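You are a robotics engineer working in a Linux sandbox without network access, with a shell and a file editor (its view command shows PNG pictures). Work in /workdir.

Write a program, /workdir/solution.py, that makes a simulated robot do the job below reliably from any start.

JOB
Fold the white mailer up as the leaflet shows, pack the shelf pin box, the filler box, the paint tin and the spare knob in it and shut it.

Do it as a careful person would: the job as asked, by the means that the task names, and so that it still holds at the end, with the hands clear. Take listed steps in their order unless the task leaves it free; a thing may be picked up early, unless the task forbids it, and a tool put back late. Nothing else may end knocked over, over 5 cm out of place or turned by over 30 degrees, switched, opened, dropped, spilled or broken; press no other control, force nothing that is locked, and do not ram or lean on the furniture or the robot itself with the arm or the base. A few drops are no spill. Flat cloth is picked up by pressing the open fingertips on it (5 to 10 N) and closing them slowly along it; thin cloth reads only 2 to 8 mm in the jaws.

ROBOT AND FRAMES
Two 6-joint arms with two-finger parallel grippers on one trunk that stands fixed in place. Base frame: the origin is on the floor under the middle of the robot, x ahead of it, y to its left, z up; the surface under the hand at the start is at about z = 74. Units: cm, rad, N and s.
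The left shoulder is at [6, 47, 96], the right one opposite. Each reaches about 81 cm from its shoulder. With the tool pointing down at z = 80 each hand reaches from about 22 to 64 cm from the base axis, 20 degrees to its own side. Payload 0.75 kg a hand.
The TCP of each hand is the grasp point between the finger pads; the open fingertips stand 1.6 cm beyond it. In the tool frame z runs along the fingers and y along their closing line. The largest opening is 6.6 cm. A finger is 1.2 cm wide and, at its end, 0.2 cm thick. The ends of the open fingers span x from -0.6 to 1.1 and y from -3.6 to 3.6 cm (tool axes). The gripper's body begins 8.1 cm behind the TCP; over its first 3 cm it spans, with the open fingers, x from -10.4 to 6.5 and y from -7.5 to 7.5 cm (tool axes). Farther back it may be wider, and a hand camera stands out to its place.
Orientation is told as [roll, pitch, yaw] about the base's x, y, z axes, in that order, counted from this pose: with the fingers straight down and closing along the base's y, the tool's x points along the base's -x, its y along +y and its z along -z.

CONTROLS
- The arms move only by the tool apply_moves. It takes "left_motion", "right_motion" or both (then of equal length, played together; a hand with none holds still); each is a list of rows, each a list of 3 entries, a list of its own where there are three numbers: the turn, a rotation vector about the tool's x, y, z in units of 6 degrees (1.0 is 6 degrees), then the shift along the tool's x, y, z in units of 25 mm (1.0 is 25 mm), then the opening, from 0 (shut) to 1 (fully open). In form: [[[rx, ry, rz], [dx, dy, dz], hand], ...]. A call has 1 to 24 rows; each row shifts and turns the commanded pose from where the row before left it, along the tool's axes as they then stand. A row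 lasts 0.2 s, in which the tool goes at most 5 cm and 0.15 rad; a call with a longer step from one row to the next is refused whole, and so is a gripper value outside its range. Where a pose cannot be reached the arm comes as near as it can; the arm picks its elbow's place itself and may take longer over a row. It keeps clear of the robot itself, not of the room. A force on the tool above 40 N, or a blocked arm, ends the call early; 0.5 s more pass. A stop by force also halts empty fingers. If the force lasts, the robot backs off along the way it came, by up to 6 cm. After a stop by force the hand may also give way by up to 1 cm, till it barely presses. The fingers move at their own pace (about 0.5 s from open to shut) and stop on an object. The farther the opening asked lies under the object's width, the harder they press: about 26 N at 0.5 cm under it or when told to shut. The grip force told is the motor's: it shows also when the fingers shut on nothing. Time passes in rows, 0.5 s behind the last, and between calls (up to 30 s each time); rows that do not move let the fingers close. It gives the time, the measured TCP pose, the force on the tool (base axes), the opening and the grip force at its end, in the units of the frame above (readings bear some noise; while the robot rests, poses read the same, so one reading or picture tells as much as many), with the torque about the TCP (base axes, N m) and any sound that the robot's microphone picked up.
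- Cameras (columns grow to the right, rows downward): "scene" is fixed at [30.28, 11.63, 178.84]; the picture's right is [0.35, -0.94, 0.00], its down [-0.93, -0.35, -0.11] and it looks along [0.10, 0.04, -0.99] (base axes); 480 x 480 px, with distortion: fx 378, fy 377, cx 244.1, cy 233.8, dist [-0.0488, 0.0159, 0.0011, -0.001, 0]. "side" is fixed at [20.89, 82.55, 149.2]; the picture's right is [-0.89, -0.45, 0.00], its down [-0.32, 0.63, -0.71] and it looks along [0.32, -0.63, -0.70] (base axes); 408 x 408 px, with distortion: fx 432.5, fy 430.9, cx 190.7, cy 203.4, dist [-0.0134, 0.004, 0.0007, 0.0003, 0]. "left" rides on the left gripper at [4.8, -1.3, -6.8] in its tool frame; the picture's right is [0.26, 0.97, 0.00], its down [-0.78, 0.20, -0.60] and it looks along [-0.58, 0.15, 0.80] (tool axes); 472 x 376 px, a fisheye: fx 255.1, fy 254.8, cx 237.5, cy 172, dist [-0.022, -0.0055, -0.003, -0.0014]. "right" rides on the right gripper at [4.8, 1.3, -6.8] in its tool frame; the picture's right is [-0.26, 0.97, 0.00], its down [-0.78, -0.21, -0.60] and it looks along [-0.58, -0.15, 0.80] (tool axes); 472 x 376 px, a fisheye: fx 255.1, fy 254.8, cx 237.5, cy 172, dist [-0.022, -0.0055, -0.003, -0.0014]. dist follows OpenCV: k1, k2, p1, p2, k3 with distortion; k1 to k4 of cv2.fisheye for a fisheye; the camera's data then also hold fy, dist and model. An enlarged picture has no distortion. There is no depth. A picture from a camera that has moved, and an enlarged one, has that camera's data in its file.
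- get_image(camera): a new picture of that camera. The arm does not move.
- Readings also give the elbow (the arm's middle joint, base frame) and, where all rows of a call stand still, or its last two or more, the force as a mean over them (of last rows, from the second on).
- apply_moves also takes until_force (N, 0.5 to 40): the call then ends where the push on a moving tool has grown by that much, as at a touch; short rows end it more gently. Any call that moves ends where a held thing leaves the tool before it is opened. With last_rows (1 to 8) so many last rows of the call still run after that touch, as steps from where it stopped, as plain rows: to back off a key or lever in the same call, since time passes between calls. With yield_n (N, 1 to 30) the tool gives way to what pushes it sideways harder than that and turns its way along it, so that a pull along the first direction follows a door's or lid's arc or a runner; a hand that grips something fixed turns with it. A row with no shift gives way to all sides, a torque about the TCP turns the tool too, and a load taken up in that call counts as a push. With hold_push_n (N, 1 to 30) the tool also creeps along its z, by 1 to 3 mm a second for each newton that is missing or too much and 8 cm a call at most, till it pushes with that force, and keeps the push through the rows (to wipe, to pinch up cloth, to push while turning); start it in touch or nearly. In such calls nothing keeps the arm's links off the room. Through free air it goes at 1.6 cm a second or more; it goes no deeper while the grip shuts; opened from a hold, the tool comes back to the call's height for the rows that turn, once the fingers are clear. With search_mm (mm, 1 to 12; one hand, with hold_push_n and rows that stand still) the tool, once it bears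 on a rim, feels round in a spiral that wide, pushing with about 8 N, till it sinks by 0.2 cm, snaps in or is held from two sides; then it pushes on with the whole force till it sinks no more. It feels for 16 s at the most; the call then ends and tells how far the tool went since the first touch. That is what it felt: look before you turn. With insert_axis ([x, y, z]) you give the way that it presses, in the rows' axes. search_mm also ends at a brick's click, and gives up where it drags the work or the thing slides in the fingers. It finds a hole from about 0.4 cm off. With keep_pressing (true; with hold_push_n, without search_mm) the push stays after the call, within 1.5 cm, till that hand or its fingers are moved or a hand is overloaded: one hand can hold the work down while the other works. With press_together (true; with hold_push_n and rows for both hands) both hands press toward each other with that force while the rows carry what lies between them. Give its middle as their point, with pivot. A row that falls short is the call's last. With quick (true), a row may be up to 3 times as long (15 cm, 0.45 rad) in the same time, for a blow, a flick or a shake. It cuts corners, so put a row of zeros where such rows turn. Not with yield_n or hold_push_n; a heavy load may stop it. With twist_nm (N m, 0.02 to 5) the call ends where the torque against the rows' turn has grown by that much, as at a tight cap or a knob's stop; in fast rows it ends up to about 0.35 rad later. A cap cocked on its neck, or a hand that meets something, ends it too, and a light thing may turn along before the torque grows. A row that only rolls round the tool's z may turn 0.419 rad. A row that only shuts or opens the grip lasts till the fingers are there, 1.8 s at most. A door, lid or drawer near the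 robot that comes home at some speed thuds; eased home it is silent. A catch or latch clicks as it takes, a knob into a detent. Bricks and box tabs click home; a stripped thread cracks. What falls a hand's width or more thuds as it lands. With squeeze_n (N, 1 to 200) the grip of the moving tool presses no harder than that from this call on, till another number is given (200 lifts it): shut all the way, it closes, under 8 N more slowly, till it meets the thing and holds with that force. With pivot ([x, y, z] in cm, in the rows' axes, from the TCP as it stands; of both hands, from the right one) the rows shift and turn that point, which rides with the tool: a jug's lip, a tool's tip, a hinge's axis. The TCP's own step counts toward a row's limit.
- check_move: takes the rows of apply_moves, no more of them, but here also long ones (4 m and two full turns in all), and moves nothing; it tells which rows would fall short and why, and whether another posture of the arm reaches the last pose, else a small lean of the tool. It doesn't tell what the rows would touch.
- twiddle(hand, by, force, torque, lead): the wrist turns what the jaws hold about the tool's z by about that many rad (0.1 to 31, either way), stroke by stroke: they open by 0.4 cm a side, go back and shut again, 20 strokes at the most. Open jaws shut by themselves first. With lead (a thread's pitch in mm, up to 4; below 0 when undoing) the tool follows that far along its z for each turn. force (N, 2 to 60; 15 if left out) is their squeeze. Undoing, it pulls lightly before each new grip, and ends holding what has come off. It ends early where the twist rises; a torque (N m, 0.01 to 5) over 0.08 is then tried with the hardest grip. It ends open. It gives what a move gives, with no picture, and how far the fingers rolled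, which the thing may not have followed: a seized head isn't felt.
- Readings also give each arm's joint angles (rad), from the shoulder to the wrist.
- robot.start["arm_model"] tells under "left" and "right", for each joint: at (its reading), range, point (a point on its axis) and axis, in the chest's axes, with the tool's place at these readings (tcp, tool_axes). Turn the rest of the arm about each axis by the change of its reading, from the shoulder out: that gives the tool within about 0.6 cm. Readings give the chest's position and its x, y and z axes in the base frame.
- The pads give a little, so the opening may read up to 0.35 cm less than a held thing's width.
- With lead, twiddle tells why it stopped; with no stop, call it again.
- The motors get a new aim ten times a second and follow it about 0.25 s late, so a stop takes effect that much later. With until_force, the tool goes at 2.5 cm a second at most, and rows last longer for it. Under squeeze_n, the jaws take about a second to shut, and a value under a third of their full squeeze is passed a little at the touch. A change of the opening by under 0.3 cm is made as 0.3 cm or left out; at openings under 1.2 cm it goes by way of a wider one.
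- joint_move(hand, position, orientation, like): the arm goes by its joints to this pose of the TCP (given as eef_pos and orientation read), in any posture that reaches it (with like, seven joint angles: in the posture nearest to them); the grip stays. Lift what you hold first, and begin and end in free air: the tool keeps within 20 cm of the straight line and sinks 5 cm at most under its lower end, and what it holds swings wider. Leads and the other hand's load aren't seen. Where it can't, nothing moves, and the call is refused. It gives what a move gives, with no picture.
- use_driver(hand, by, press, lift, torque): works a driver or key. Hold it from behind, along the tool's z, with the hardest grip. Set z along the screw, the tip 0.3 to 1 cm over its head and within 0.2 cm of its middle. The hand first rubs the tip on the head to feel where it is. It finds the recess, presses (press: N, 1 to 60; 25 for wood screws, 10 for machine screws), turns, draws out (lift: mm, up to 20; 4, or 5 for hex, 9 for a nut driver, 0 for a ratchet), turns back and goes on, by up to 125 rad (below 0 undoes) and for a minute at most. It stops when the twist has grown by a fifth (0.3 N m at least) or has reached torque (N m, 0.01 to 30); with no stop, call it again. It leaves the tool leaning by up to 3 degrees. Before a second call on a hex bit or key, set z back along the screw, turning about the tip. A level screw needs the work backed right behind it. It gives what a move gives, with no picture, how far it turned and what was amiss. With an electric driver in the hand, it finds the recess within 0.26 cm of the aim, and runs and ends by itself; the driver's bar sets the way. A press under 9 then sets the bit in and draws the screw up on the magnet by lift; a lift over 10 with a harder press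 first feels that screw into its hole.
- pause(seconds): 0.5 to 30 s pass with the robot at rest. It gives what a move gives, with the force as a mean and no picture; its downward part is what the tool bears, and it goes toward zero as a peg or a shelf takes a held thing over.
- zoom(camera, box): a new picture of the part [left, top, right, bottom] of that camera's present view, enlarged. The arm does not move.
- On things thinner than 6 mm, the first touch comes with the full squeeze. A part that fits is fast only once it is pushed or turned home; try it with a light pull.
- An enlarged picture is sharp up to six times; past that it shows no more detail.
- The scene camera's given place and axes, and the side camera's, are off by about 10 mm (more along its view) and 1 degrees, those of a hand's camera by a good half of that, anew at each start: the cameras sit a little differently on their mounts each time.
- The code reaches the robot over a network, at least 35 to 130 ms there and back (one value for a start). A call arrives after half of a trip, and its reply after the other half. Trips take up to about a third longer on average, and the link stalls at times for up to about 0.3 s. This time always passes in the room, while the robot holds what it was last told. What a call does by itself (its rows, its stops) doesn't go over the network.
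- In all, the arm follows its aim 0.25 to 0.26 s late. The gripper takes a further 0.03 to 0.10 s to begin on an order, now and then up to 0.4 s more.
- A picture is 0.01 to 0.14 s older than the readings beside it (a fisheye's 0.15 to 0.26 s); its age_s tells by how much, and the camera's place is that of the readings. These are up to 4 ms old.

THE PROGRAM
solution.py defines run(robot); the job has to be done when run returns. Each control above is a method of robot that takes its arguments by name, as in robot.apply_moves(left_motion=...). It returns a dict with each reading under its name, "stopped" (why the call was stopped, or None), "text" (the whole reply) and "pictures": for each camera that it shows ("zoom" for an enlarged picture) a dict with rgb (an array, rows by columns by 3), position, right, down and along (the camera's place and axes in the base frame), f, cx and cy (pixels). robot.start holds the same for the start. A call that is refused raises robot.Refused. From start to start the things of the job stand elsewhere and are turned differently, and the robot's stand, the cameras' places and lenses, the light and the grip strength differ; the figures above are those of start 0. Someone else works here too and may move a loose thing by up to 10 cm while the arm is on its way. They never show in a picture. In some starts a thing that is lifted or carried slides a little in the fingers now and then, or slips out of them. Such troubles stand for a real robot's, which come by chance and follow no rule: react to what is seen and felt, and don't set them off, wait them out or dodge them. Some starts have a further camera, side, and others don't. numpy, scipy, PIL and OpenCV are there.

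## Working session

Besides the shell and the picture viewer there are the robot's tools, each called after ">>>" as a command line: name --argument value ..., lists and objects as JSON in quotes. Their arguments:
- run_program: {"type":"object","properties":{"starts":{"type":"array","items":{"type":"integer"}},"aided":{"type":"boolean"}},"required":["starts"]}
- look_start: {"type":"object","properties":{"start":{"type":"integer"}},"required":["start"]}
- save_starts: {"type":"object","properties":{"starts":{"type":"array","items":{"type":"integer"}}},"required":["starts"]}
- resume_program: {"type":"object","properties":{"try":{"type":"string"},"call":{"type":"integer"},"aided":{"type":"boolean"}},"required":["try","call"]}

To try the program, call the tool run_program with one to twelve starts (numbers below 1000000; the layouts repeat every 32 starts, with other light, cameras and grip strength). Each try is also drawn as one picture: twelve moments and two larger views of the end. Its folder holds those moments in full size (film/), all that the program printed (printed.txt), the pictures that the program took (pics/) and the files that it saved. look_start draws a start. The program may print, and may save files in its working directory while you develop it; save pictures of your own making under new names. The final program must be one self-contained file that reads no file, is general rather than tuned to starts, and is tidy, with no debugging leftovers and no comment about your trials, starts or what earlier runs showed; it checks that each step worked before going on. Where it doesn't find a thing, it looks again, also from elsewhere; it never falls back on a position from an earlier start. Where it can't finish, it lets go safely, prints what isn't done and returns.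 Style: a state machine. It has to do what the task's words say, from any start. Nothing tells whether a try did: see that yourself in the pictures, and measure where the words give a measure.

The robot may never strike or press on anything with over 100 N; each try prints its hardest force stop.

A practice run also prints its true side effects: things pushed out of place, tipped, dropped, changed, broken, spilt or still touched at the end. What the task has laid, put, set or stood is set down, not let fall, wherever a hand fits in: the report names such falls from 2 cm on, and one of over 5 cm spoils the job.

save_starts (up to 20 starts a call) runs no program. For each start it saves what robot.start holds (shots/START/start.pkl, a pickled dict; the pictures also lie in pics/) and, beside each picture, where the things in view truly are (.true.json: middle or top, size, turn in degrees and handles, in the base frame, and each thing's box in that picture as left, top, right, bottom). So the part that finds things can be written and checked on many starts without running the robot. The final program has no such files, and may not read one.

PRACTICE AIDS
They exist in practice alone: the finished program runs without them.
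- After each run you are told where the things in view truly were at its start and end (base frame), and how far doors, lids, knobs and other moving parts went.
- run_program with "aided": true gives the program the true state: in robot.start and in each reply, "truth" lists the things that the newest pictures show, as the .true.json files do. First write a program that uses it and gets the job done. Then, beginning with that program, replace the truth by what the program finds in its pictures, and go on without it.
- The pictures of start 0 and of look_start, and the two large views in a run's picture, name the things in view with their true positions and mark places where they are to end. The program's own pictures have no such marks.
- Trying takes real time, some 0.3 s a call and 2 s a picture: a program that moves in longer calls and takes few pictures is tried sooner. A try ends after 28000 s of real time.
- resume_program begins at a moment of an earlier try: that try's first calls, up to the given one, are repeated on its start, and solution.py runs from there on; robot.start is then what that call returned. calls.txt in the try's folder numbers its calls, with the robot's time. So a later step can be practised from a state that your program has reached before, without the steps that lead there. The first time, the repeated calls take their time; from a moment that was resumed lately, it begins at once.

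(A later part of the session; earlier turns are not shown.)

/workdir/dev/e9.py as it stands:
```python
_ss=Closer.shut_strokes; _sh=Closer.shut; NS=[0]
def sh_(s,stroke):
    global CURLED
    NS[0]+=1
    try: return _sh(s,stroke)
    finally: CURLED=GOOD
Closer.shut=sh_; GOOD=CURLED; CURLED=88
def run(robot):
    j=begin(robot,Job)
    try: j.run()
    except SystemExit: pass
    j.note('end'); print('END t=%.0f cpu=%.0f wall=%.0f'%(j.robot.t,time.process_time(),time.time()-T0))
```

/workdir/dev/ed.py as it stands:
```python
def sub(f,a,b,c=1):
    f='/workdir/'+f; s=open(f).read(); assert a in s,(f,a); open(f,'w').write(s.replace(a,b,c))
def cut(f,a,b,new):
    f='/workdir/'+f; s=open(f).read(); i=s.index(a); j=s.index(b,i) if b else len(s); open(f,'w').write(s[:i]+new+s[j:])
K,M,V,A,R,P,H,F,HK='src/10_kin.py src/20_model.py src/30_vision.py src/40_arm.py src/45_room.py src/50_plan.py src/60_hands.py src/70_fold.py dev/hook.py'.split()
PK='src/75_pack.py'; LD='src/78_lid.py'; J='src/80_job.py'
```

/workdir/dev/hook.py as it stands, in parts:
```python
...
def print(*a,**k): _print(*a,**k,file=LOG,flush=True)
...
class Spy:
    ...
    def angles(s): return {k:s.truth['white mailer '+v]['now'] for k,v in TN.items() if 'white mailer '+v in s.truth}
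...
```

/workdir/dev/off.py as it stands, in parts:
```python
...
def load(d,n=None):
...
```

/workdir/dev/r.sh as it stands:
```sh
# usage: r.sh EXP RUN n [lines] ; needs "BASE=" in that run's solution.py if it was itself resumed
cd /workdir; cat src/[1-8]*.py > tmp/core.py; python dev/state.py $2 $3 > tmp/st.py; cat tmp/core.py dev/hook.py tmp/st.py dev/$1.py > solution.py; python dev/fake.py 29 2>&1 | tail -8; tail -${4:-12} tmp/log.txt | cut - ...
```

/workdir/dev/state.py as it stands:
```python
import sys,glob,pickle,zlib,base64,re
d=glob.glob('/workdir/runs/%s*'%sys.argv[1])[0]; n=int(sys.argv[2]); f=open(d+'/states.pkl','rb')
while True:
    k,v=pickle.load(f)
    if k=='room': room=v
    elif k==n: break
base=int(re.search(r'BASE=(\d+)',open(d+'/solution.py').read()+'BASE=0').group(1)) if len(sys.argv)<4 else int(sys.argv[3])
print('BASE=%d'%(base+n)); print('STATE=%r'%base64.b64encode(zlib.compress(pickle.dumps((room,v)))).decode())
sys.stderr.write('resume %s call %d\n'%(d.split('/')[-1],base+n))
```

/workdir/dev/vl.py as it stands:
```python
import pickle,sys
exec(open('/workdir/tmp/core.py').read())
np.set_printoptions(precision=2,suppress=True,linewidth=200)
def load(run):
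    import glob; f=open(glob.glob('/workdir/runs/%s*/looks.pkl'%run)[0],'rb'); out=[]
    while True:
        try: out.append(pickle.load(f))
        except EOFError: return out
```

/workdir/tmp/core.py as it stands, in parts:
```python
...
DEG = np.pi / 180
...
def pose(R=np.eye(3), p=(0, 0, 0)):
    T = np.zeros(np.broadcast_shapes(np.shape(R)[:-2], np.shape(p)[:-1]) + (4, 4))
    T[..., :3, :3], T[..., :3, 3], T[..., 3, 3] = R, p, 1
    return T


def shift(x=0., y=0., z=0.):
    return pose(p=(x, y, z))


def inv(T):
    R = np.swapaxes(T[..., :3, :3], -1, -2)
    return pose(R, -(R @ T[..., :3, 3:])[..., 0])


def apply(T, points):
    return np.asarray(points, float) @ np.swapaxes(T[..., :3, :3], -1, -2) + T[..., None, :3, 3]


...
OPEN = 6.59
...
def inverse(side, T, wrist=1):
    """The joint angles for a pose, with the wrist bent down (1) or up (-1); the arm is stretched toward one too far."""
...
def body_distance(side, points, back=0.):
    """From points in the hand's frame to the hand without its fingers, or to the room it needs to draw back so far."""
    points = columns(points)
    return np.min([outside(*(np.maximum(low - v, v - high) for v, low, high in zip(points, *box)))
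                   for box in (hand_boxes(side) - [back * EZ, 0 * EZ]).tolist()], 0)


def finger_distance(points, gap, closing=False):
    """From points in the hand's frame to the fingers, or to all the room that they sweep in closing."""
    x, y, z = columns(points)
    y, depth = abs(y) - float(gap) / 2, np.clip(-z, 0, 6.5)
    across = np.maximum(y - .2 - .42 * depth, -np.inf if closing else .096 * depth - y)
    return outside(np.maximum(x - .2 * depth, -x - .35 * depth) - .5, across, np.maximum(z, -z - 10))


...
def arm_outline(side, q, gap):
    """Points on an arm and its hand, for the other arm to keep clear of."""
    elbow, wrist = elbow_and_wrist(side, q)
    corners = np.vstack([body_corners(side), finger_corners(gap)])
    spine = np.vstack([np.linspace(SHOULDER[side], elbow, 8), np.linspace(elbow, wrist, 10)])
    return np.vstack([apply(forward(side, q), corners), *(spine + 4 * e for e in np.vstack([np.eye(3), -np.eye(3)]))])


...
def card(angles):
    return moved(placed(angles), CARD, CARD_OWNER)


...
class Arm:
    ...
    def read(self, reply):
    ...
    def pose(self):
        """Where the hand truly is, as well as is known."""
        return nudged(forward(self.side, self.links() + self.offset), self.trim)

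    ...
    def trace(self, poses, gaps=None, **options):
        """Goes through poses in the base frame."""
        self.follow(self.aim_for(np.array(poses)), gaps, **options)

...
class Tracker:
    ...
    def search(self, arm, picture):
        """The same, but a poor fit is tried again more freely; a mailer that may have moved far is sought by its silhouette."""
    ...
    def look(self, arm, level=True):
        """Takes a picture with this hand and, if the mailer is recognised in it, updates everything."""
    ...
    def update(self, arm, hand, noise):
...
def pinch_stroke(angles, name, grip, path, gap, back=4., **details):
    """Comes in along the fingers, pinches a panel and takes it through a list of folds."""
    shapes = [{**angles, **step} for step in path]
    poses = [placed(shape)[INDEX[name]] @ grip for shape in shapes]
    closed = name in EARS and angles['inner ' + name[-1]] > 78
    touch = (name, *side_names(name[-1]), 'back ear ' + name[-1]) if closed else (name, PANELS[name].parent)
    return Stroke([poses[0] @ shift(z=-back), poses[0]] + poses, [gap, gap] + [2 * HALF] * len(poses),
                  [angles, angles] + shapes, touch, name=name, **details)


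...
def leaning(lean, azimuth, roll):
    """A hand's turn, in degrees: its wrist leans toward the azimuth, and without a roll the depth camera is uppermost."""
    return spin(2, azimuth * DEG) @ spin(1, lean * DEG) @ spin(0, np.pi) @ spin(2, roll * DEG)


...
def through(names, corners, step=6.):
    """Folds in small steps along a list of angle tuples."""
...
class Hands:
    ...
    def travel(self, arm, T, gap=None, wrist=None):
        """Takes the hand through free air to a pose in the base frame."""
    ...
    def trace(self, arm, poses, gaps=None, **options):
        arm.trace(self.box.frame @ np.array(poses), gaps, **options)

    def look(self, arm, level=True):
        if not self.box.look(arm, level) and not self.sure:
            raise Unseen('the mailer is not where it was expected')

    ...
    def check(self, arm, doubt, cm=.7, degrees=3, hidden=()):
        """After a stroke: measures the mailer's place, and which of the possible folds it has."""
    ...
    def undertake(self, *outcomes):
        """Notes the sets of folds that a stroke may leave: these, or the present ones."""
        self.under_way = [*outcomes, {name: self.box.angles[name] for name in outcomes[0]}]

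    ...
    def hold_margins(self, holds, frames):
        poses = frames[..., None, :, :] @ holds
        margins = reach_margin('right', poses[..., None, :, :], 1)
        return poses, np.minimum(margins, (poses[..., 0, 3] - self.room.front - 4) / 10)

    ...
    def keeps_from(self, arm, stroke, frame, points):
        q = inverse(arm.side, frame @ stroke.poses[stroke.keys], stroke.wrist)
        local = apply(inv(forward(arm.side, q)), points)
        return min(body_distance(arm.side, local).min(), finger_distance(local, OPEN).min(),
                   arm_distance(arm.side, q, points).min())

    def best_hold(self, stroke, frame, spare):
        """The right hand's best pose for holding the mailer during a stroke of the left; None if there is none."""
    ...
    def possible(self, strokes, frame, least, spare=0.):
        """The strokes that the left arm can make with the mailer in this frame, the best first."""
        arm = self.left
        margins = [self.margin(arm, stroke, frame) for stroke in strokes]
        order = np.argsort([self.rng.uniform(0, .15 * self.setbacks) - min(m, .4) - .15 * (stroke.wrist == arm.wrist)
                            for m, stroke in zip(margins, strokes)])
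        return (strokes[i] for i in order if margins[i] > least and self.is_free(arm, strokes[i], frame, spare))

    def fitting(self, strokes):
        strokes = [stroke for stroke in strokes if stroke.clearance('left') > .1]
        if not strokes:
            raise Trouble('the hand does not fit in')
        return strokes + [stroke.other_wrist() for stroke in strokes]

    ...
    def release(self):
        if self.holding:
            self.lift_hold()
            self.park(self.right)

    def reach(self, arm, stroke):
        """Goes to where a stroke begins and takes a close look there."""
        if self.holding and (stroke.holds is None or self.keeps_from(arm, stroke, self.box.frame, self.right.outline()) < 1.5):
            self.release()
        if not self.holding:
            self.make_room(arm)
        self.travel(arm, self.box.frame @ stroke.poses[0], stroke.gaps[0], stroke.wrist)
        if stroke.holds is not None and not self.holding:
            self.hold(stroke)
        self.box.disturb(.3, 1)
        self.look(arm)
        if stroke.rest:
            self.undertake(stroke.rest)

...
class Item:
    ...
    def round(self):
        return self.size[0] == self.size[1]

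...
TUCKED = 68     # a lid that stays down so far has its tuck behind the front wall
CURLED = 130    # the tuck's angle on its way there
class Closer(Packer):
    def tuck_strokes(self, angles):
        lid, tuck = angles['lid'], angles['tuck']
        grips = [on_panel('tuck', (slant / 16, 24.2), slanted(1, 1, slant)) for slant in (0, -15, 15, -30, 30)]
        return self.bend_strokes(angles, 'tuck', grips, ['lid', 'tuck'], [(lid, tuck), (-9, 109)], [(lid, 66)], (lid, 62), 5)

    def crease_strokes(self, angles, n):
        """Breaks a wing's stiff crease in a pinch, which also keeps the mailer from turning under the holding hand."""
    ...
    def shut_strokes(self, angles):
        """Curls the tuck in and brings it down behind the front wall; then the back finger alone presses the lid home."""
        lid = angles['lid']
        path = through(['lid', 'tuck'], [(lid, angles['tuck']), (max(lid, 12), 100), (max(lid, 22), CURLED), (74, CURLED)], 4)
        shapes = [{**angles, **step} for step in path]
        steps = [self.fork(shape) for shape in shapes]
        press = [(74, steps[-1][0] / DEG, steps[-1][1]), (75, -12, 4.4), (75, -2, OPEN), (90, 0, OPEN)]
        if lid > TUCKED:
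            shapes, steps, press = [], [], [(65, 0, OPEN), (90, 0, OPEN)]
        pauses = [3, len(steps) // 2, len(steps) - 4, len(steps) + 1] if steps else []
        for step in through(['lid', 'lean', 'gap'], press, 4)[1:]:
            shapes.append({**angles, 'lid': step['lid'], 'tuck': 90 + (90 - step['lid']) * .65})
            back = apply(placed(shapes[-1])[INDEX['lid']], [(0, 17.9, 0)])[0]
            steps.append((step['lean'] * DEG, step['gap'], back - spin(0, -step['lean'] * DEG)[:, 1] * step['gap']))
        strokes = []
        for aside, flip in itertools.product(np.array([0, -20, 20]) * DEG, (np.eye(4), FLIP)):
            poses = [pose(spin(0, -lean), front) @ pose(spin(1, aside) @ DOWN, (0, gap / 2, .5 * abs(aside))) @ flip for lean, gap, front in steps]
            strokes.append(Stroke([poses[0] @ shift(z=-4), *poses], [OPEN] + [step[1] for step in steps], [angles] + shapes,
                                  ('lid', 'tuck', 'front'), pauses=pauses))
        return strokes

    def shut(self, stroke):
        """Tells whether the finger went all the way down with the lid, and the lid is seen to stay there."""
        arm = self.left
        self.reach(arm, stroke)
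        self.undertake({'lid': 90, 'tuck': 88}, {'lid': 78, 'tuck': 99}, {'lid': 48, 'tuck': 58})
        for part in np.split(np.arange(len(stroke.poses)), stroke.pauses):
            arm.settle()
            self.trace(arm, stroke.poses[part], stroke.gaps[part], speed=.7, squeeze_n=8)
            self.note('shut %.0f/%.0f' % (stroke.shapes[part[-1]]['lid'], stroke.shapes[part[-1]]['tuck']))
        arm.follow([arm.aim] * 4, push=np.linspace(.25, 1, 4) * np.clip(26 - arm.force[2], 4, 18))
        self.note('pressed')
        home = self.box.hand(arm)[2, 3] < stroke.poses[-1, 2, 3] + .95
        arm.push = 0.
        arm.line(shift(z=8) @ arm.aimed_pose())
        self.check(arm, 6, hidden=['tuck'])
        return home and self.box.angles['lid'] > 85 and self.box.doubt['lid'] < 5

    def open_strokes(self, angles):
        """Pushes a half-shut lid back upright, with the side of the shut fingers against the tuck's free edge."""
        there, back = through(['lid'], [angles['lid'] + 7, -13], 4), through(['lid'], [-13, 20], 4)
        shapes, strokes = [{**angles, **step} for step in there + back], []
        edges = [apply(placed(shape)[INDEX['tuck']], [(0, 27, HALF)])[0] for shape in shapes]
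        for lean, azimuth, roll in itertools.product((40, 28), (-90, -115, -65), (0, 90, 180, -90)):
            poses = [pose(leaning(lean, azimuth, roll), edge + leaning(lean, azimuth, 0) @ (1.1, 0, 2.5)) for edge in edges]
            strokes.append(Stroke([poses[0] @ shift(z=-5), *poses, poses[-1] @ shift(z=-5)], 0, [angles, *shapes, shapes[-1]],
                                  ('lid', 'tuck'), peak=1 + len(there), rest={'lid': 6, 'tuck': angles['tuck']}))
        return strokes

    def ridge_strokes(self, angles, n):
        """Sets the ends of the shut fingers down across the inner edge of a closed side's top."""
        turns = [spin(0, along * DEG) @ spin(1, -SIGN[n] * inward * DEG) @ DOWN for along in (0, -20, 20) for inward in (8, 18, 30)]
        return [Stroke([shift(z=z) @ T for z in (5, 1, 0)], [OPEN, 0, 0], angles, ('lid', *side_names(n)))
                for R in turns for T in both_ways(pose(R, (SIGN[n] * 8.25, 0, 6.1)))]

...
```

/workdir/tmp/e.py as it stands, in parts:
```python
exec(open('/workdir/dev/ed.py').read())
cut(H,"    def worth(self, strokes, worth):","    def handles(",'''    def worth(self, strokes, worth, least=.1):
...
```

```bash
cd /workdir && cat runs/091_start118/log.txt | cut -c1-130; sh dev/r.sh e9 090_start118 636 2
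```

```text
  TEXT 0 taken
restored TRUE [45.2, 15.3, 74.1] 139 T=60 wL=91 wR=90
STATE fold_tuck t=1107 n=4 cpu=1 wall=1134
STATE shut_lid t=1107 n=4 cpu=1 wall=1134
 stroke  {} w1 m0.33
  look8l  0.59/52 est [45.  15.1] 139  TRUE [45.2, 15.3, 74.1] 139 T=60 wL=91 wR=90
  shut -0/64@11 gap 6.38 Fz 3 TRUE [45.2, 15.3, 74.1] 139 L=3 T=65 wL=91 wR=90
  shut 17/115@14 gap 4.23 Fz 1 TRUE [45.3, 15.3, 74.1] 139 L=16 T=112 wL=91 wR=90
  TEXT 16 stopped in row 7 (left hand): the held thing left the tool; the commanded pose is now the measured one
  TEXT 17 stopped in row 4 (left hand): the held thing left the tool; the commanded pose is now the measured one
  shut 55/130@19 gap 3.48 Fz 5 TRUE [45.8, 15.2, 74.1] 138 L=50 T=122 wL=91 wR=90
  TEXT 21 stopped in row 5 (left hand): the held thing left the tool; the commanded pose is now the measured one
  shut 74/130@23 gap 3.36 Fz 12 TRUE [45.0, 15.1, 74.1] 139 L=72 T=117 wL=91 wR=90
  shut 90/90@26 gap 6.58 Fz 15 TRUE [44.8, 14.9, 74.2] 140 L=91 T=88 wL=91 wR=90
  pressed@28 gap 6.58 Fz 23 TRUE [44.8, 14.9, 74.1] 140 L=91 T=88 wL=91 wR=90
  look33l  0.75/139 est [44.8 14.8] 140  TRUE [44.6, 15.1, 74.1] 141 L=91 T=88 wL=91? wR=90
STATE press_sides t=1141 n=33 cpu=5 wall=1190
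 stroke  {} w1 m0.62
  look36l  0.77/133 est [44.7 14.8] 140  TRUE [44.6, 15.1, 74.1] 141 L=91 T=88 wL=91? wR=90
  ridge@39 gap 3.57 Fz 29 TRUE [44.6, 15.1, 74.1] 141 L=91 T=88 wL=91? wR=90
   TOPS {'top L': 93.3, 'top R': 93.0} [8.25 0.   6.1 ] [ 0.14  0.   -0.99]
STATE press_sides t=1152 n=40 cpu=7 wall=1201
 stroke  {} w1 m0.41
  look43l  0.73/60 est [44.5 14.7] 140 T=58~6 TRUE [44.6, 15.1, 74.1] 140 L=91 T=88 wL=91 wR=90?
  ridge@46 gap 1.10 Fz 21 TRUE [44.7, 15.0, 74.9] 140 tilt 5 L=91 T=88 wL=91 wR=90?
   TOPS {'top L': 95.0, 'top R': 93.0} [-8.25  0.    6.1 ] [-0.31  0.   -0.95]
STATE press_sides t=1162 n=47 cpu=9 wall=1212
  look50l  0.73/161 est [44.5 14.2] 140 L=94~3 T=82~3 TRUE [44.9, 14.8, 74.2] 140 L=91 T=88 wL=91 wR=90
The mailer is folded, packed and shut.
  end@52 gap 6.61 Fz 2 TRUE [44.9, 14.8, 74.2] 140 L=91 T=88 wL=91? wR=90
END t=1172 cpu=10 wall=1218
FAKE ok 29 calls 25.99999999999994
The mailer is folded, packed and shut.
END t=26 cpu=2 wall=1resume 090_start118 call 636
```

>>> resume_program --try "090_start118" --call 636 --aided true

```text
start 118: the program ran to its end; ended at 1390 s after 147 calls; force stops 0; side effects: none; picture: runs/092_start118/film.png
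truly, at the start (base frame, cm): white mailer middle [41.3, 24.6, 74.1], turned -92.0 degrees; shelf pin box middle [42.0, -19.9, 75.4], turned -147.0 degrees; white mailer inside top [41.7, 24.6, 74.3], turned -92.0 degrees; filler box middle [34.9, -22.9, 75.3], turned -64.0 degrees; paint tin middle [37.3, -11.5, 75.5], turned -151.0 degrees; spare knob middle [30.5, -14.8, 75.5], turned -151.0 degrees; shallow blue tray middle [36.4, -17.5, 74.7], turned -151.0 degrees; white mailer right front ear middle [32.7, 14.1, 74.1], turned to -0.0 degrees (shut 90.0, open 0.0); white mailer front wall middle [33.0, 24.9, 74.1], turned to 0.0 degrees (shut 90.0, open 0.0); white mailer right outer wall middle [40.8, 12.9, 74.1], turned to -0.0 degrees (shut 90.0, open 0.0); white mailer right wall top middle [40.7, 9.6, 74.1], turned to 0.0 degrees (shut 90.0, open 0.0); white mailer right inner wall middle [40.6, 6.5, 74.1], turned to 0.0 degrees (shut 90.0, open 0.0); white mailer right back ear middle [49.0, 13.5, 74.1], turned to 0.0 degrees (shut 90.0, open 0.0); white mailer back wall middle [49.6, 24.3, 74.1], turned to -0.0 degrees (shut 90.0, open 0.0); white mailer left front ear middle [33.6, 35.8, 74.1], turned to -0.0 degrees (shut 90.0, open 0.0); white mailer left outer wall middle [41.7, 36.4, 74.1], turned to -0.0 degrees (shut 90.0, open 0.0)
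truly, at the end (base frame, cm): white mailer middle [45.0, 14.9, 74.1], turned 139.0 degrees; shelf pin box middle [40.3, 15.4, 75.3], turned -131.0 degrees; white mailer inside top [44.7, 14.6, 74.3], turned 139.0 degrees; filler box middle [47.3, 10.7, 75.2], turned 48.0 degrees; paint tin middle [43.0, 12.0, 75.4], turned 142.0 degrees; spare knob middle [45.5, 13.9, 75.4], turned 164.0 degrees; white mailer tuck flap middle [47.5, 17.7, 88.1], turned to 48.4 degrees (shut 90.0, open 0.0); white mailer right lid wing middle [38.9, 19.6, 82.7], turned to 90.2 degrees (shut 90.0, open 0.0); white mailer right wall top middle [38.6, 20.5, 79.9], turned to 92.7 degrees (shut 90.0, open 0.0); white mailer right outer wall middle [38.3, 20.7, 77.1], turned to 89.5 degrees (shut 90.0, open 0.0); shallow blue tray middle [35.7, -18.2, 74.7], turned -148.0 degrees; white mailer lid middle [43.6, 13.3, 84.0], turned to 39.5 degrees (shut 90.0, open 0.0); white mailer front wall middle [48.5, 18.9, 77.0], turned to 90.5 degrees (shut 90.0, open 0.0)
truly, parts that move: white mailer right front ear turns from 90 (shut) to 0 (open) degrees: -0 at the start, -0 to 89.5 on the way, 89.5 at the end; white mailer front wall turns from 90 (shut) to 0 (open) degrees: 0 at the start, 0 to 91.3 on the way, 90.5 at the end; white mailer right outer wall turns from 90 (shut) to 0 (open) degrees: -0 at the start, -0 to 89.5 on the way, 89.5 at the end; white mailer right wall top turns from 90 (shut) to 0 (open) degrees: 0 at the start, 0 to 92.7 on the way, 92.7 at the end; white mailer right inner wall turns from 90 (shut) to 0 (open) degrees: 0 at the start, 0 to 86.6 on the way, 86.6 at the end; white mailer right back ear turns from 90 (shut) to 0 (open) degrees: 0 at the start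, 0 to 89.5 on the way, 89.5 at the end; white mailer back wall turns from 90 (shut) to 0 (open) degrees: -0 at the start, -0 to 91.3 on the way, 89.9 at the end; white mailer left front ear turns from 90 (shut) to 0 (open) degrees: -0 at the start, -0 to -0 on the way, -0 at the end
```

```bash
cd /workdir && cat runs/092_start118/log.txt | cut -c1-130
```

```text
  TEXT 0 taken
restored TRUE [45.2, 15.3, 74.1] 139 T=60 wL=91 wR=90
STATE fold_tuck t=1107 n=4 cpu=1 wall=2
STATE shut_lid t=1107 n=4 cpu=1 wall=2
 stroke  {} w1 m0.40
  look8l  0.77/76 est [45.1 14.9] 139  TRUE [45.2, 15.3, 74.1] 139 T=60 wL=91 wR=90
  shut -0/64@11 gap 6.38 Fz -1 TRUE [45.2, 15.3, 74.1] 139 L=3 T=69 wL=91 wR=90
  shut 17/94@14 gap 5.31 Fz 1 TRUE [45.2, 15.3, 74.1] 139 L=13 T=94 wL=91 wR=90
  shut 55/88@17 gap 5.65 Fz 3 TRUE [45.7, 15.9, 74.1] 139 L=58 T=89 wL=91 wR=90
  shut 74/88@20 gap 5.65 Fz 3 TRUE [45.5, 15.6, 74.1] 139 L=75 T=85 wL=91 wR=90
  shut 90/90@23 gap 6.61 Fz 18 TRUE [45.0, 15.0, 74.1] 139 L=86 T=45 wL=91 wR=90
  pressed@25 gap 6.61 Fz 20 TRUE [45.0, 15.0, 74.1] 139 L=87 T=41 wL=91 wR=90
  look29l  0.82/124 est [45.  14.9] 139  TRUE [45.1, 15.0, 74.1] 139 L=50 T=50 wL=91 wR=90
STATE shut_lid t=1136 n=29 cpu=4 wall=45
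 stroke  {'L': 6, 'T': 50} w1 m0.45
  look33l  0.61/85 est [44.9 14.6] 140  TRUE [45.1, 15.0, 74.1] 139 L=50 T=50 wL=91 wR=90
  peak@36 gap 0.00 Fz -2 TRUE [44.5, 14.4, 76.7] 139 tilt 28 L=24 T=48 wL=91 wR=90
  look40l  0.85/99 est [44.4 14.6] 139 T=44~3 TRUE [45.0, 14.9, 74.1] 139 L=39 T=48 wL=91 wR=90
  look43l  0.77/142 est [44.4 14.6] 139  TRUE [45.0, 14.9, 74.1] 139 L=39 T=48 wL=91 wR=90
STATE shut_lid t=1165 n=43 cpu=7 wall=80
 stroke  {'L': 6, 'T': 46} w1 m0.42
  look48l  0.67/106 est [44.6 14.6] 139  TRUE [45.0, 14.9, 74.1] 139 L=39 T=48 wL=91 wR=90
  peak@51 gap 0.00 Fz -0 TRUE [44.3, 14.2, 77.1] 139 tilt 33 L=29 T=48 wL=91 wR=90
  look55l  0.74/109 est [44.5 14.4] 139  TRUE [45.0, 14.9, 74.1] 139 L=40 T=50 wL=91 wR=90
STATE shut_lid t=1194 n=55 cpu=9 wall=111
 stroke  {'L': 6, 'T': 49} w1 m0.42
  look58l  0.70/112 est [44.6 14.4] 139  TRUE [45.0, 14.9, 74.1] 139 L=40 T=50 wL=91 wR=90
  peak@61 gap 0.03 Fz -1 TRUE [44.4, 14.2, 77.1] 139 tilt 33 L=29 T=50 wL=91 wR=90
  look65l  0.74/125 est [44.6 14.4] 138  TRUE [45.0, 14.9, 74.1] 139 L=40 T=51 wL=91 wR=90
STATE shut_lid t=1216 n=65 cpu=12 wall=139
 stroke  {'L': 6, 'T': 49} w1 m0.40
  look69l  0.69/108 est [44.6 14.3] 139  TRUE [45.0, 14.9, 74.1] 139 L=40 T=51 wL=91 wR=90
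  peak@72 gap 0.00 Fz -1 TRUE [44.3, 14.2, 77.1] 139 tilt 33 L=29 T=50 wL=91 wR=90
  look76l  0.85/86 est [44.7 14.4] 139 T=44~5 TRUE [45.0, 14.9, 74.1] 139 L=39 T=50 wL=91 wR=90
  look79l  0.78/159 est [44.6 14.4] 139  TRUE [45.0, 14.9, 74.1] 139 L=39 T=50 wL=91 wR=90
STATE shut_lid t=1243 n=79 cpu=15 wall=171
 stroke  {'L': 6, 'T': 47} w1 m0.40
  look82l  0.68/98 est [44.5 14.2] 139  TRUE [45.0, 14.9, 74.1] 139 L=39 T=50 wL=91 wR=90
  peak@85 gap 0.00 Fz -1 TRUE [44.4, 14.2, 77.1] 139 tilt 33 L=28 T=47 wL=91 wR=90
  look89l  0.76/157 est [44.8 14.4] 138  TRUE [45.0, 14.9, 74.1] 139 L=40 T=51 wL=91 wR=90
STATE shut_lid t=1266 n=89 cpu=17 wall=201
 stroke  {'L': 6, 'T': 49} w1 m0.50
  look92l  0.74/83 est [44.8 14.5] 139  TRUE [45.0, 14.9, 74.1] 139 L=40 T=51 wL=91 wR=90
  peak@95 gap 0.00 Fz -2 TRUE [44.4, 14.2, 77.1] 139 tilt 33 L=29 T=49 wL=91 wR=90
  look99l  0.75/78 est [44.5 14.6] 139 T=45~3 TRUE [45.0, 14.9, 74.1] 139 L=39 T=49 wL=91 wR=90
  look102l  0.82/140 est [44.5 14.6] 138  TRUE [45.0, 14.9, 74.1] 139 L=39 T=49 wL=91 wR=90
STATE shut_lid t=1295 n=102 cpu=20 wall=236
 stroke  {'L': 6, 'T': 47} w1 m0.40
  look107l  0.71/110 est [44.7 14.6] 139  TRUE [45.0, 14.9, 74.1] 139 L=39 T=49 wL=91 wR=90
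  peak@110 gap 0.00 Fz -2 TRUE [44.5, 14.3, 76.9] 139 tilt 31 L=26 T=45 wL=91 wR=90
  look114l  0.76/109 est [44.9 14.4] 139  TRUE [45.0, 14.9, 74.1] 139 L=40 T=51 wL=91 wR=90
  look117l  0.74/135 est [44.8 14.4] 139  TRUE [45.0, 14.9, 74.1] 139 L=40 T=51 wL=91 wR=90
STATE shut_lid t=1329 n=117 cpu=23 wall=274
 stroke  {'L': 6, 'T': 48} w1 m0.51
  look120l  0.75/77 est [44.7 14.5] 138  TRUE [45.0, 14.9, 74.1] 139 L=40 T=51 wL=91 wR=90
  peak@123 gap 0.00 Fz -1 TRUE [44.3, 14.1, 77.2] 139 tilt 34 L=28 T=49 wL=91 wR=90
  look127l  0.76/136 est [44.8 14.4] 139  TRUE [45.0, 14.9, 74.1] 139 L=39 T=49 wL=91 wR=90
  look131l  0.78/182 est [44.8 14.3] 139  TRUE [45.0, 14.9, 74.1] 139 L=39 T=49 wL=91 wR=90
STATE shut_lid t=1357 n=131 cpu=26 wall=303
 stroke  {'L': 6, 'T': 47} w1 m0.51
  look134l  0.77/83 est [44.8 14.4] 139  TRUE [45.0, 14.9, 74.1] 139 L=39 T=49 wL=91 wR=90
  peak@137 gap 0.00 Fz -2 TRUE [44.3, 14.2, 77.1] 139 tilt 33 L=28 T=48 wL=91 wR=90
  look142l  0.70/102 est [44.8 14.5] 140  TRUE [45.0, 14.9, 74.1] 139 L=40 T=48 wL=91 wR=90
  look145l  0.77/165 est [44.8 14.4] 139  TRUE [45.0, 14.9, 74.1] 139 L=40 T=48 wL=91 wR=90
STATE shut_lid t=1387 n=145 cpu=28 wall=334
Giving up after too many tries (lid). Not done: shutting the lid; pressing the sides home.
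  end@147 gap 6.61 Fz 2 TRUE [45.0, 14.9, 74.1] 139 L=40 T=48 wL=91? wR=90
END t=1390 cpu=29 wall=336
```

```bash
cd /workdir && cp keep/src_090/80_job.py src/80_job.py && python - <<'E'
exec(open('/workdir/dev/ed.py').read())
cut(LD,"    def open_strokes(","    def ridge_strokes(","")
cut(LD,"        lid = angles['lid']\n        path","        shapes = [{**angles",'''        lid, tuck = angles['lid'], angles['tuck']
        # a lid that is half shut would sink away from the fingers, so its tuck is first bent round the front wall's edge
        curl = [(max(lid, 12), 100), (22, CURLED)] if lid < 22 else [(80, tuck + 5), (78, 82), (68, 95), (54, 108), (50, CURLED)]
        path = through(['lid', 'tuck'], [(lid, tuck), *curl, (74, CURLED)], 4)
''')
sub(LD,"pauses = [3, len(steps) // 2, len(steps) - 4, len(steps) + 1] if steps else []","pauses = [*range(3, len(steps) - 6, 5), len(steps) - 4, len(steps) + 1] if steps else []")
E
sed -i "s/^def run(robot):/LIMIT['stop']='press_sides'\ndef run(robot):/; s/    j=begin(robot,Job)/    j=begin(robot,Job); j.tries['lid']=3/" dev/e9.py; sh dev/r.sh e9 090_start118 636 2
```

```text
FAKE ok 17 calls 14.79999999999998
STATE press_sides t=15 n=19 cpu=1 wall=0
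END t=15 cpu=1 wall=0resume 090_start118 call 636
```

>>> resume_program --try "090_start118" --call 636 --aided true

```text
start 118: the program ran to its end; ended at 1215 s after 97 calls; force stops 0; side effects: none; picture: runs/093_start118/film.png
truly, at the start (base frame, cm): white mailer middle [41.3, 24.6, 74.1], turned -92.0 degrees; shelf pin box middle [42.0, -19.9, 75.4], turned -147.0 degrees; white mailer inside top [41.7, 24.6, 74.3], turned -92.0 degrees; filler box middle [34.9, -22.9, 75.3], turned -64.0 degrees; paint tin middle [37.3, -11.5, 75.5], turned -151.0 degrees; spare knob middle [30.5, -14.8, 75.5], turned -151.0 degrees; shallow blue tray middle [36.4, -17.5, 74.7], turned -151.0 degrees; white mailer right front ear middle [32.7, 14.1, 74.1], turned to -0.0 degrees (shut 90.0, open 0.0); white mailer front wall middle [33.0, 24.9, 74.1], turned to 0.0 degrees (shut 90.0, open 0.0); white mailer right outer wall middle [40.8, 12.9, 74.1], turned to -0.0 degrees (shut 90.0, open 0.0); white mailer right wall top middle [40.7, 9.6, 74.1], turned to 0.0 degrees (shut 90.0, open 0.0); white mailer right inner wall middle [40.6, 6.5, 74.1], turned to 0.0 degrees (shut 90.0, open 0.0); white mailer right back ear middle [49.0, 13.5, 74.1], turned to 0.0 degrees (shut 90.0, open 0.0); white mailer back wall middle [49.6, 24.3, 74.1], turned to -0.0 degrees (shut 90.0, open 0.0); white mailer left front ear middle [33.6, 35.8, 74.1], turned to -0.0 degrees (shut 90.0, open 0.0); white mailer left outer wall middle [41.7, 36.4, 74.1], turned to -0.0 degrees (shut 90.0, open 0.0)
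truly, at the end (base frame, cm): white mailer middle [41.1, 10.0, 74.1], turned 142.0 degrees; shelf pin box middle [37.5, 12.2, 75.3], turned -127.0 degrees; white mailer inside top [40.9, 9.7, 74.3], turned 142.0 degrees; paint tin middle [40.0, 8.0, 75.4], turned 147.0 degrees; spare knob middle [42.9, 10.7, 75.4], turned 166.0 degrees; white mailer tuck flap middle [44.7, 14.5, 85.5], turned to 48.4 degrees (shut 90.0, open 0.0); shallow blue tray middle [35.7, -18.2, 74.7], turned -148.0 degrees; white mailer right lid wing middle [35.3, 15.0, 81.3], turned to 90.2 degrees (shut 90.0, open 0.0); white mailer right wall top middle [34.5, 15.3, 79.9], turned to 92.7 degrees (shut 90.0, open 0.0); white mailer right outer wall middle [34.2, 15.5, 77.1], turned to 89.5 degrees (shut 90.0, open 0.0); white mailer right inner wall middle [34.8, 15.0, 77.1], turned to 86.6 degrees (shut 90.0, open 0.0); white mailer front wall middle [44.5, 14.2, 77.0], turned to 90.9 degrees (shut 90.0, open 0.0); white mailer lid middle [40.5, 9.2, 83.0], turned to 53.0 degrees (shut 90.0, open 0.0)
truly, parts that move: white mailer right front ear turns from 90 (shut) to 0 (open) degrees: -0 at the start, -0 to 89.5 on the way, 89.5 at the end; white mailer front wall turns from 90 (shut) to 0 (open) degrees: 0 at the start, 0 to 91.3 on the way, 90.9 at the end; white mailer right outer wall turns from 90 (shut) to 0 (open) degrees: -0 at the start, -0 to 89.5 on the way, 89.5 at the end; white mailer right wall top turns from 90 (shut) to 0 (open) degrees: 0 at the start, 0 to 92.7 on the way, 92.7 at the end; white mailer right inner wall turns from 90 (shut) to 0 (open) degrees: 0 at the start, 0 to 86.6 on the way, 86.6 at the end; white mailer right back ear turns from 90 (shut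) to 0 (open) degrees: 0 at the start, 0 to 89.5 on the way, 89.5 at the end; white mailer back wall turns from 90 (shut) to 0 (open) degrees: -0 at the start, -0 to 91.3 on the way, 91.2 at the end; white mailer left front ear turns from 90 (shut) to 0 (open) degrees: -0 at the start, -0 to -0 on the way, -0 at the end
```

```bash
cd /workdir && tail -n +12 runs/093_start118/log.txt | sed 's/ wL=.*//' | cut -c1-110
```

```text
  shut 74/88@25 gap 5.51 Fz 5 TRUE [45.4, 15.7, 74.1] 139 L=77 T=83
  shut 90/90@28 gap 6.61 Fz 14 TRUE [44.9, 14.9, 74.1] 139 L=86 T=47
  pressed@30 gap 6.61 Fz 23 TRUE [44.9, 14.9, 74.1] 139 L=86 T=42
  look34l  0.81/120 est [44.9 15.1] 139  TRUE [44.9, 15.1, 74.1] 139 L=50 T=50
STATE shut_lid t=1139 n=34 cpu=3 wall=48
 stroke  {} w1 m0.37
  look38l  0.73/69 est [44.7 14.8] 139  TRUE [44.9, 15.1, 74.1] 139 L=50 T=50
  shut 54/51@40 gap 6.61 Fz 3 TRUE [44.9, 15.1, 74.1] 139 L=56 T=50
  shut 73/54@42 gap 6.61 Fz 3 TRUE [44.9, 15.1, 74.1] 139 L=74 T=52
  shut 79/67@44 gap 6.61 Fz 3 TRUE [44.9, 15.1, 74.1] 139 L=80 T=62
  shut 76/85@46 gap 5.74 Fz -4 TRUE [44.5, 14.7, 74.1] 140 L=80 T=68
  shut 61/102@49 gap 4.96 Fz -4 TRUE [43.8, 13.6, 74.1] 140 L=69 T=69
  shut 52/119@51 gap 4.12 Fz 2 TRUE [43.3, 13.0, 74.1] 140 L=65 T=69
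  shut 57/130@53 gap 3.42 Fz 3 TRUE [42.9, 12.5, 74.1] 140 L=68 T=69
  shut 74/130@55 gap 3.42 Fz 4 TRUE [42.9, 12.5, 74.1] 140 L=80 T=68
  shut 90/90@57 gap 6.61 Fz 13 TRUE [43.0, 12.4, 74.1] 140 L=86 T=45
  pressed@59 gap 6.58 Fz 23 TRUE [43.1, 12.4, 74.1] 140 L=87 T=36
  look63l  0.73/121 est [43.2 12.4] 140  TRUE [43.1, 12.4, 74.1] 140 L=52 T=48
STATE shut_lid t=1172 n=63 cpu=6 wall=94
 stroke  {} w1 m0.36
  look67l  0.78/77 est [43.  12.3] 140  TRUE [43.1, 12.4, 74.1] 140 L=52 T=48
  shut 55/49@69 gap 6.58 Fz 4 TRUE [43.1, 12.4, 74.1] 140 L=58 T=48
  shut 73/52@71 gap 6.61 Fz 3 TRUE [43.1, 12.4, 74.1] 140 L=74 T=48
  shut 79/64@73 gap 6.58 Fz 3 TRUE [43.1, 12.4, 74.1] 140 L=80 T=56
  shut 78/82@75 gap 6.00 Fz 3 TRUE [43.0, 12.4, 74.1] 140 L=80 T=66
  shut 64/98@78 gap 5.13 Fz -4 TRUE [42.1, 11.3, 74.1] 141 L=72 T=67
  shut 53/115@80 gap 4.18 Fz 3 TRUE [41.5, 10.5, 74.1] 141 L=65 T=67
  shut 57/130@82 gap 3.57 Fz 3 TRUE [41.1, 9.9, 74.1] 142 L=69 T=67
  shut 74/130@84 gap 3.60 Fz 4 TRUE [41.1, 9.9, 74.1] 142 L=79 T=67
  shut 90/90@86 gap 6.61 Fz 13 TRUE [41.2, 9.9, 74.2] 142 L=86 T=45
  pressed@88 gap 6.61 Fz 23 TRUE [41.2, 9.9, 74.1] 142 L=87 T=34
  look92l  0.58/114 est [41.2  9.9] 142  TRUE [41.1, 10.0, 74.1] 142 L=53 T=48
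STATE shut_lid t=1206 n=92 cpu=11 wall=144
Giving up after too many tries (lid). Not done: shutting the lid; pressing the sides home.
  end@97 gap 6.61 Fz 2 TRUE [41.1, 10.0, 74.1] 142 L=53 T=48
END t=1215 cpu=11 wall=149
```

```bash
cd /workdir && python - <<'E'
exec(open('/workdir/dev/ed.py').read())
cut(LD,"        lid, tuck = angles['lid'], angles['tuck']\n        # a lid","        shapes = [{**angles",'''        lid = angles['lid']
        path = through(['lid', 'tuck'], [(lid, angles['tuck']), (np.clip(lid, 12, 48), 100), (np.clip(lid, 22, 48), CURLED), (74, CURLED)], 4)
''')
sub(LD,"pauses = [*range(3, len(steps) - 6, 5), len(steps) - 4, len(steps) + 1] if steps else []","pauses = [3, len(steps) // 2, len(steps) - 4, len(steps) + 1] if steps else []")
E
cat src/[1-8]*.py > tmp/core.py; cat > dev/l2.py <<'E'
exec(open('/workdir/dev/off.py').read())
import glob,re
for d in sorted(glob.glob('/workdir/runs/090_*')+glob.glob('/workdir/runs/067_*')):
    m=re.search(r'STATE shut_lid t=\d+ n=(\d+)',open(d+'/log.txt').read())
    j=load(d.split('/')[-1]+'/',int(m.group(1))); t=time.time(); j.box.angles.update(lid=50,tuck=50); F_=j.box.frame
    S=j.shut_strokes(j.box.angles); S2=[]
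    for x in (0,-4,4):
        for s in S:
            c=copy.copy(s); c.poses=shift(x=x)@s.poses; c.x=x; S2.append(c)
    Ps=list(j.possible(j.fitting(S2),F_,.02,-.5))
    keys=[(sx,y,l,a) for sx in(-1,1) for y in(-4,4) for l in(30,45,60) for a in range(0,360,15)]
    Hs=np.array([pose(leaning(l,a,0),(sx*8.6,y,6.3)) for sx,y,l,a in keys]); poses,mg=j.hold_margins(Hs,F_)
    sw=np.vstack([card(S[0].shapes[k]) for k in S[0].keys[::2]]); sw=sw[sw[:,2]>6.6]
    ok=[i for i in np.argsort(-mg) if mg[i]>.02 and min(body_distance('right',apply(inv(Hs[i]),sw)).min(),finger_distance(apply(inv(Hs[i]),sw),0).min())>0]
    best=max([(round(float(j.keeps_from(j.left,s,F_,arm_outline('right',inverse('right',poses[i]),0))),1),s.x,keys[i]) for i in ok[:20] for s in Ps],default=None)
    print('   ',d[-12:],(j.box.spot/[1,1,DEG]).round(),len(Ps),(mg>.02).sum(),len(ok),best)
E
OMP_NUM_THREADS=1 python dev/l2.py | grep -v spot | cut -c1-150
```

```text
    /067_start36 [ 46.  14. 139.] 7 23 15 (10.4, 4, (-1, 4, 60, 135))
    /067_start42 [ 44.  26. -49.] 9 0 0 None
    /067_start43 [ 46.  14. 140.] 6 25 16 (10.4, 4, (-1, 4, 60, 135))
    /067_start44 [ 45.  12. 138.] 6 34 17 (10.4, 4, (-1, 4, 60, 135))
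    /067_start45 [ 46.  16. 137.] 7 19 14 (10.4, 4, (-1, 4, 60, 135))
    /067_start46 [ 41.  19. 149.] 8 11 7 (9.6, 4, (-1, 4, 60, 120))
    /067_start47 [ 45.  14. 138.] 5 24 15 (10.4, 4, (-1, 4, 60, 135))
    /067_start48 [ 46.  14. 140.] 7 24 16 (10.4, 4, (-1, 4, 60, 135))
    /067_start49 [ 48.  12. -49.] 5 24 9 (6.5, -4, (1, -4, 60, 315))
    /067_start50 [ 41.  22. 149.] 9 6 5 (8.8, 4, (-1, 4, 60, 105))
    /067_start53 [ 45.  12. 139.] 7 33 17 (10.4, 4, (-1, 4, 60, 135))
    /067_start63 [ 42.  20. 149.] 8 12 8 (9.6, 4, (-1, 4, 60, 120))
    090_start105 [ 48.  12. -48.] 5 24 8 (6.5, -4, (1, -4, 60, 315))
    090_start108 [ 48.  12. -48.] 5 24 8 (6.5, -4, (1, -4, 60, 315))
    090_start112 [ 46.  14. 139.] 6 24 16 (10.4, 4, (-1, 4, 60, 135))
    090_start113 [ 48.  15. -48.] 5 13 6 (6.5, -4, (1, -4, 60, 315))
    090_start114 [ 46.  22. 140.] 7 1 1 (8.8, 4, (-1, 4, 60, 105))
    090_start115 [ 46.  12. 140.] 4 30 18 (10.4, 4, (-1, 4, 60, 135))
    090_start117 [ 45.  12. 139.] 5 33 18 (10.4, 4, (-1, 4, 60, 135))
    090_start118 [ 45.  15. 139.] 7 22 15 (10.4, 4, (-1, 4, 60, 135))
    090_start119 [ 46.  18. 139.] 6 10 8 (9.6, 4, (-1, 4, 60, 120))
    090_start120 [ 46.  14. 138.] 6 25 16 (10.4, 4, (-1, 4, 60, 135))
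    /090_start84 [ 46.  14. 138.] 7 25 16 (10.4, 4, (-1, 4, 60, 135))
    /090_start95 [ 45.  17. 137.] 7 12 9 (10.4, 4, (-1, 4, 60, 135))
```

```bash
cd /workdir && python - <<'E'
exec(open('/workdir/dev/ed.py').read())
sub(LD,"    def shut(self, stroke):",'''    def back_up(self, stroke):
        """Sets the right hand's fingertips behind the back wall for the stroke, if they can get there."""
        arm, box = self.right, self.box
        stroke.holds = np.array([pose(leaning(lean, azimuth, roll), (0, 5.8, 4))
                                 for azimuth in (90, 65, 115) for lean in (55, 65, 45) for roll in (0, -90, 90)])
        T = self.best_hold(stroke, box.frame, 0)
        if T is None:
            stroke.holds = None
            return
        self.travel(self.left, box.frame @ stroke.poses[0], OPEN, stroke.wrist)
        self.travel(arm, box.frame @ shift(0, 5, 2) @ T, OPEN, 1)
        box.look(arm)
        self.holding = True
        self.trace(arm, [shift(0, 4, 2) @ T, T], 0, speed=1)

    def shut(self, stroke):''')
sub(LD,'''        arm = self.left
        self.reach(arm, stroke)
        self.undertake({'lid': 90''','''        arm = self.left
        if 22 < self.box.angles['lid'] <= TUCKED:    # curling the tuck of a half-shut lid would push the mailer away
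            self.back_up(stroke)
        self.reach(arm, stroke)
        self.undertake({'lid': 90''')
sub(LD,'''        self.check(arm, 6, hidden=['tuck'])''','''        self.release()
        self.check(arm, 6, hidden=['tuck'])''')
E
cat src/[1-8]*.py > tmp/core.py; cat > dev/l2.py <<'E'
exec(open('/workdir/dev/off.py').read())
import glob,re
for d in sorted(glob.glob('/workdir/runs/090_*')+glob.glob('/workdir/runs/067_*')):
    m=re.search(r'STATE shut_lid t=\d+ n=(\d+)',open(d+'/log.txt').read())
    j=load(d.split('/')[-1]+'/',int(m.group(1))); t=time.time(); j.box.angles.update(lid=50,tuck=50); F_=j.box.frame
    out=''
    for s in j.possible(j.fitting(j.shut_strokes(j.box.angles)),F_,.02,-.5):
        s.holds=np.array([pose(leaning(lean, azimuth, roll), (0, 5.8, 4)) for azimuth in (90, 65, 115) for lean in (55, 65, 45) for roll in (0, -90, 90)])
        out+='-+'[j.best_hold(s,F_,0) is not None]
    print('   ',(j.box.spot/[1,1,DEG]).round(),out)
E
OMP_NUM_THREADS=1 python dev/l2.py | grep -v spot | tr '\n' ' '; sh dev/r.sh e9 090_start118 636 2
```

```text
    [ 46.  14. 139.] ++     [ 44.  26. -49.] ---     [ 46.  14. 140.] ++     [ 45.  12. 138.] ++     [ 46.  16. 137.] ++     [ 41.  19. 149.] +++     [ 45.  14. 138.] ++     [ 46.  14. 140.] ++     [ 48.  12. -49.] --     [ 41.  22. 149.] +++     [ 45.  12. 139.] ++     [ 42.  20. 149.] +++     [ 48.  12. -48.] --     [ 48.  12. -48.] --     [ 46.  14. 139.] ++     [ 48.  15. -48.] --     [ 46.  22. 140.] ++     [ 46.  12. 140.] +     [ 45.  12. 139.] ++     [ 45.  15. 139.] ++     [ 46.  18. 139.] ++     [ 46.  14. 138.] ++     [ 46.  14. 138.] ++     [ 45.  17. 137.] ++ FAKE ok 15 calls 14.79999999999998
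STATE press_sides t=15 n=17 cpu=1 wall=0
END t=15 cpu=1 wall=0resume 090_start118 call 636
```

>>> resume_program --try "090_start118" --call 636 --aided true

```text
start 118: the program ran to its end; ended at 1184 s after 60 calls; force stops 0; side effects: none; picture: runs/094_start118/film.png
truly, at the start (base frame, cm): white mailer middle [41.3, 24.6, 74.1], turned -92.0 degrees; shelf pin box middle [42.0, -19.9, 75.4], turned -147.0 degrees; white mailer inside top [41.7, 24.6, 74.3], turned -92.0 degrees; filler box middle [34.9, -22.9, 75.3], turned -64.0 degrees; paint tin middle [37.3, -11.5, 75.5], turned -151.0 degrees; spare knob middle [30.5, -14.8, 75.5], turned -151.0 degrees; shallow blue tray middle [36.4, -17.5, 74.7], turned -151.0 degrees; white mailer right front ear middle [32.7, 14.1, 74.1], turned to -0.0 degrees (shut 90.0, open 0.0); white mailer front wall middle [33.0, 24.9, 74.1], turned to 0.0 degrees (shut 90.0, open 0.0); white mailer right outer wall middle [40.8, 12.9, 74.1], turned to -0.0 degrees (shut 90.0, open 0.0); white mailer right wall top middle [40.7, 9.6, 74.1], turned to 0.0 degrees (shut 90.0, open 0.0); white mailer right inner wall middle [40.6, 6.5, 74.1], turned to 0.0 degrees (shut 90.0, open 0.0); white mailer right back ear middle [49.0, 13.5, 74.1], turned to 0.0 degrees (shut 90.0, open 0.0); white mailer back wall middle [49.6, 24.3, 74.1], turned to -0.0 degrees (shut 90.0, open 0.0); white mailer left front ear middle [33.6, 35.8, 74.1], turned to -0.0 degrees (shut 90.0, open 0.0); white mailer left outer wall middle [41.7, 36.4, 74.1], turned to -0.0 degrees (shut 90.0, open 0.0)
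truly, at the end (base frame, cm): white mailer middle [45.6, 15.8, 74.1], turned 140.0 degrees; white mailer inside top [45.3, 15.5, 74.3], turned 140.0 degrees; white mailer right wall top middle [39.0, 21.2, 79.9], turned to 92.7 degrees (shut 90.0, open 0.0); white mailer right lid wing middle [39.6, 20.6, 77.6], turned to 90.3 degrees (shut 90.0, open 0.0); white mailer right outer wall middle [38.8, 21.4, 77.1], turned to 89.5 degrees (shut 90.0, open 0.0); white mailer right inner wall middle [39.3, 21.0, 77.1], turned to 86.6 degrees (shut 90.0, open 0.0); white mailer right back ear middle [37.1, 18.9, 76.9], turned to 89.5 degrees (shut 90.0, open 0.0); white mailer lid middle [45.6, 15.8, 79.7], turned to 91.3 degrees (shut 90.0, open 0.0); white mailer front wall middle [49.1, 20.0, 77.0], turned to 89.3 degrees (shut 90.0, open 0.0); white mailer tuck flap middle [48.9, 19.7, 76.9], turned to 88.2 degrees (shut 90.0, open 0.0); white mailer back wall middle [42.2, 11.7, 77.1], turned to 91.2 degrees (shut 90.0, open 0.0); white mailer left wall top middle [52.1, 10.3, 79.9], turned to 93.2 degrees (shut 90.0, open 0.0); white mailer left lid wing middle [51.4, 10.8, 77.6], turned to 91.3 degrees (shut 90.0, open 0.0); white mailer left inner wall middle [51.8, 10.6, 77.1], turned to 86.0 degrees (shut 90.0, open 0.0); white mailer left outer wall middle [52.4, 10.1, 77.1], turned to 89.5 degrees (shut 90.0, open 0.0); shallow blue tray middle [35.7, -18.2, 74.7], turned -148.0 degrees
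truly, parts that move: white mailer right front ear turns from 90 (shut) to 0 (open) degrees: -0 at the start, -0 to 89.5 on the way, 89.5 at the end; white mailer front wall turns from 90 (shut) to 0 (open) degrees: 0 at the start, 0 to 91.3 on the way, 89.3 at the end; white mailer right outer wall turns from 90 (shut) to 0 (open) degrees: -0 at the start, -0 to 89.5 on the way, 89.5 at the end; white mailer right wall top turns from 90 (shut) to 0 (open) degrees: 0 at the start, 0 to 92.7 on the way, 92.7 at the end; white mailer right inner wall turns from 90 (shut) to 0 (open) degrees: 0 at the start, 0 to 86.6 on the way, 86.6 at the end; white mailer right back ear turns from 90 (shut) to 0 (open) degrees: 0 at the start, 0 to 89.5 on the way, 89.5 at the end; white mailer back wall turns from 90 (shut) to 0 (open) degrees: -0 at the start, -0 to 91.3 on the way, 91.2 at the end; white mailer left front ear turns from 90 (shut) to 0 (open) degrees: -0 at the start, -0 to -0 on the way, -0 at the end
```

```bash
cd /workdir && tail -n +12 runs/094_start118/log.txt | sed 's/ wL=.*//' | cut -c1-110
```

```text
  pressed@24 gap 6.61 Fz 21 TRUE [45.2, 15.4, 74.1] 139 L=87 T=42
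  look28l  0.79/117 est [45.1 15.3] 139  TRUE [45.2, 15.5, 74.1] 139 L=50 T=50
STATE shut_lid t=1135 n=28 cpu=3 wall=42
  look33r FAIL 0.47/63 est [45.1 15.3] 139  TRUE [45.2, 15.5, 74.1] 139 L=50 T=50
 stroke  {} w1 m0.21
  look37l  0.70/63 est [45.2 15.4] 140  TRUE [45.4, 15.7, 74.1] 139 L=49 T=50
  shut 49/54@39 gap 6.61 Fz 1 TRUE [45.5, 15.7, 74.1] 139 L=50 T=50
  shut 48/96@41 gap 5.39 Fz 0 TRUE [45.4, 15.8, 74.1] 140 L=55 T=75
  shut 55/130@44 gap 3.39 Fz 3 TRUE [45.5, 15.8, 74.1] 140 L=62 T=120
  shut 74/130@47 gap 3.33 Fz 8 TRUE [45.5, 15.7, 74.2] 140 L=73 T=131
  shut 90/90@50 gap 6.61 Fz 13 TRUE [45.5, 15.7, 74.1] 140 L=91 T=88
  pressed@52 gap 6.61 Fz 22 TRUE [45.6, 15.7, 74.1] 140 L=91 T=88
  look59l  0.63/113 est [45.5 15.1] 140  TRUE [45.6, 15.8, 74.1] 140 L=91 T=88
STATE press_sides t=1182 n=59 cpu=7 wall=101
  end@60 gap 6.61 Fz -4 TRUE [45.6, 15.8, 74.1] 140 L=91 T=88
END t=1182 cpu=7 wall=102
```

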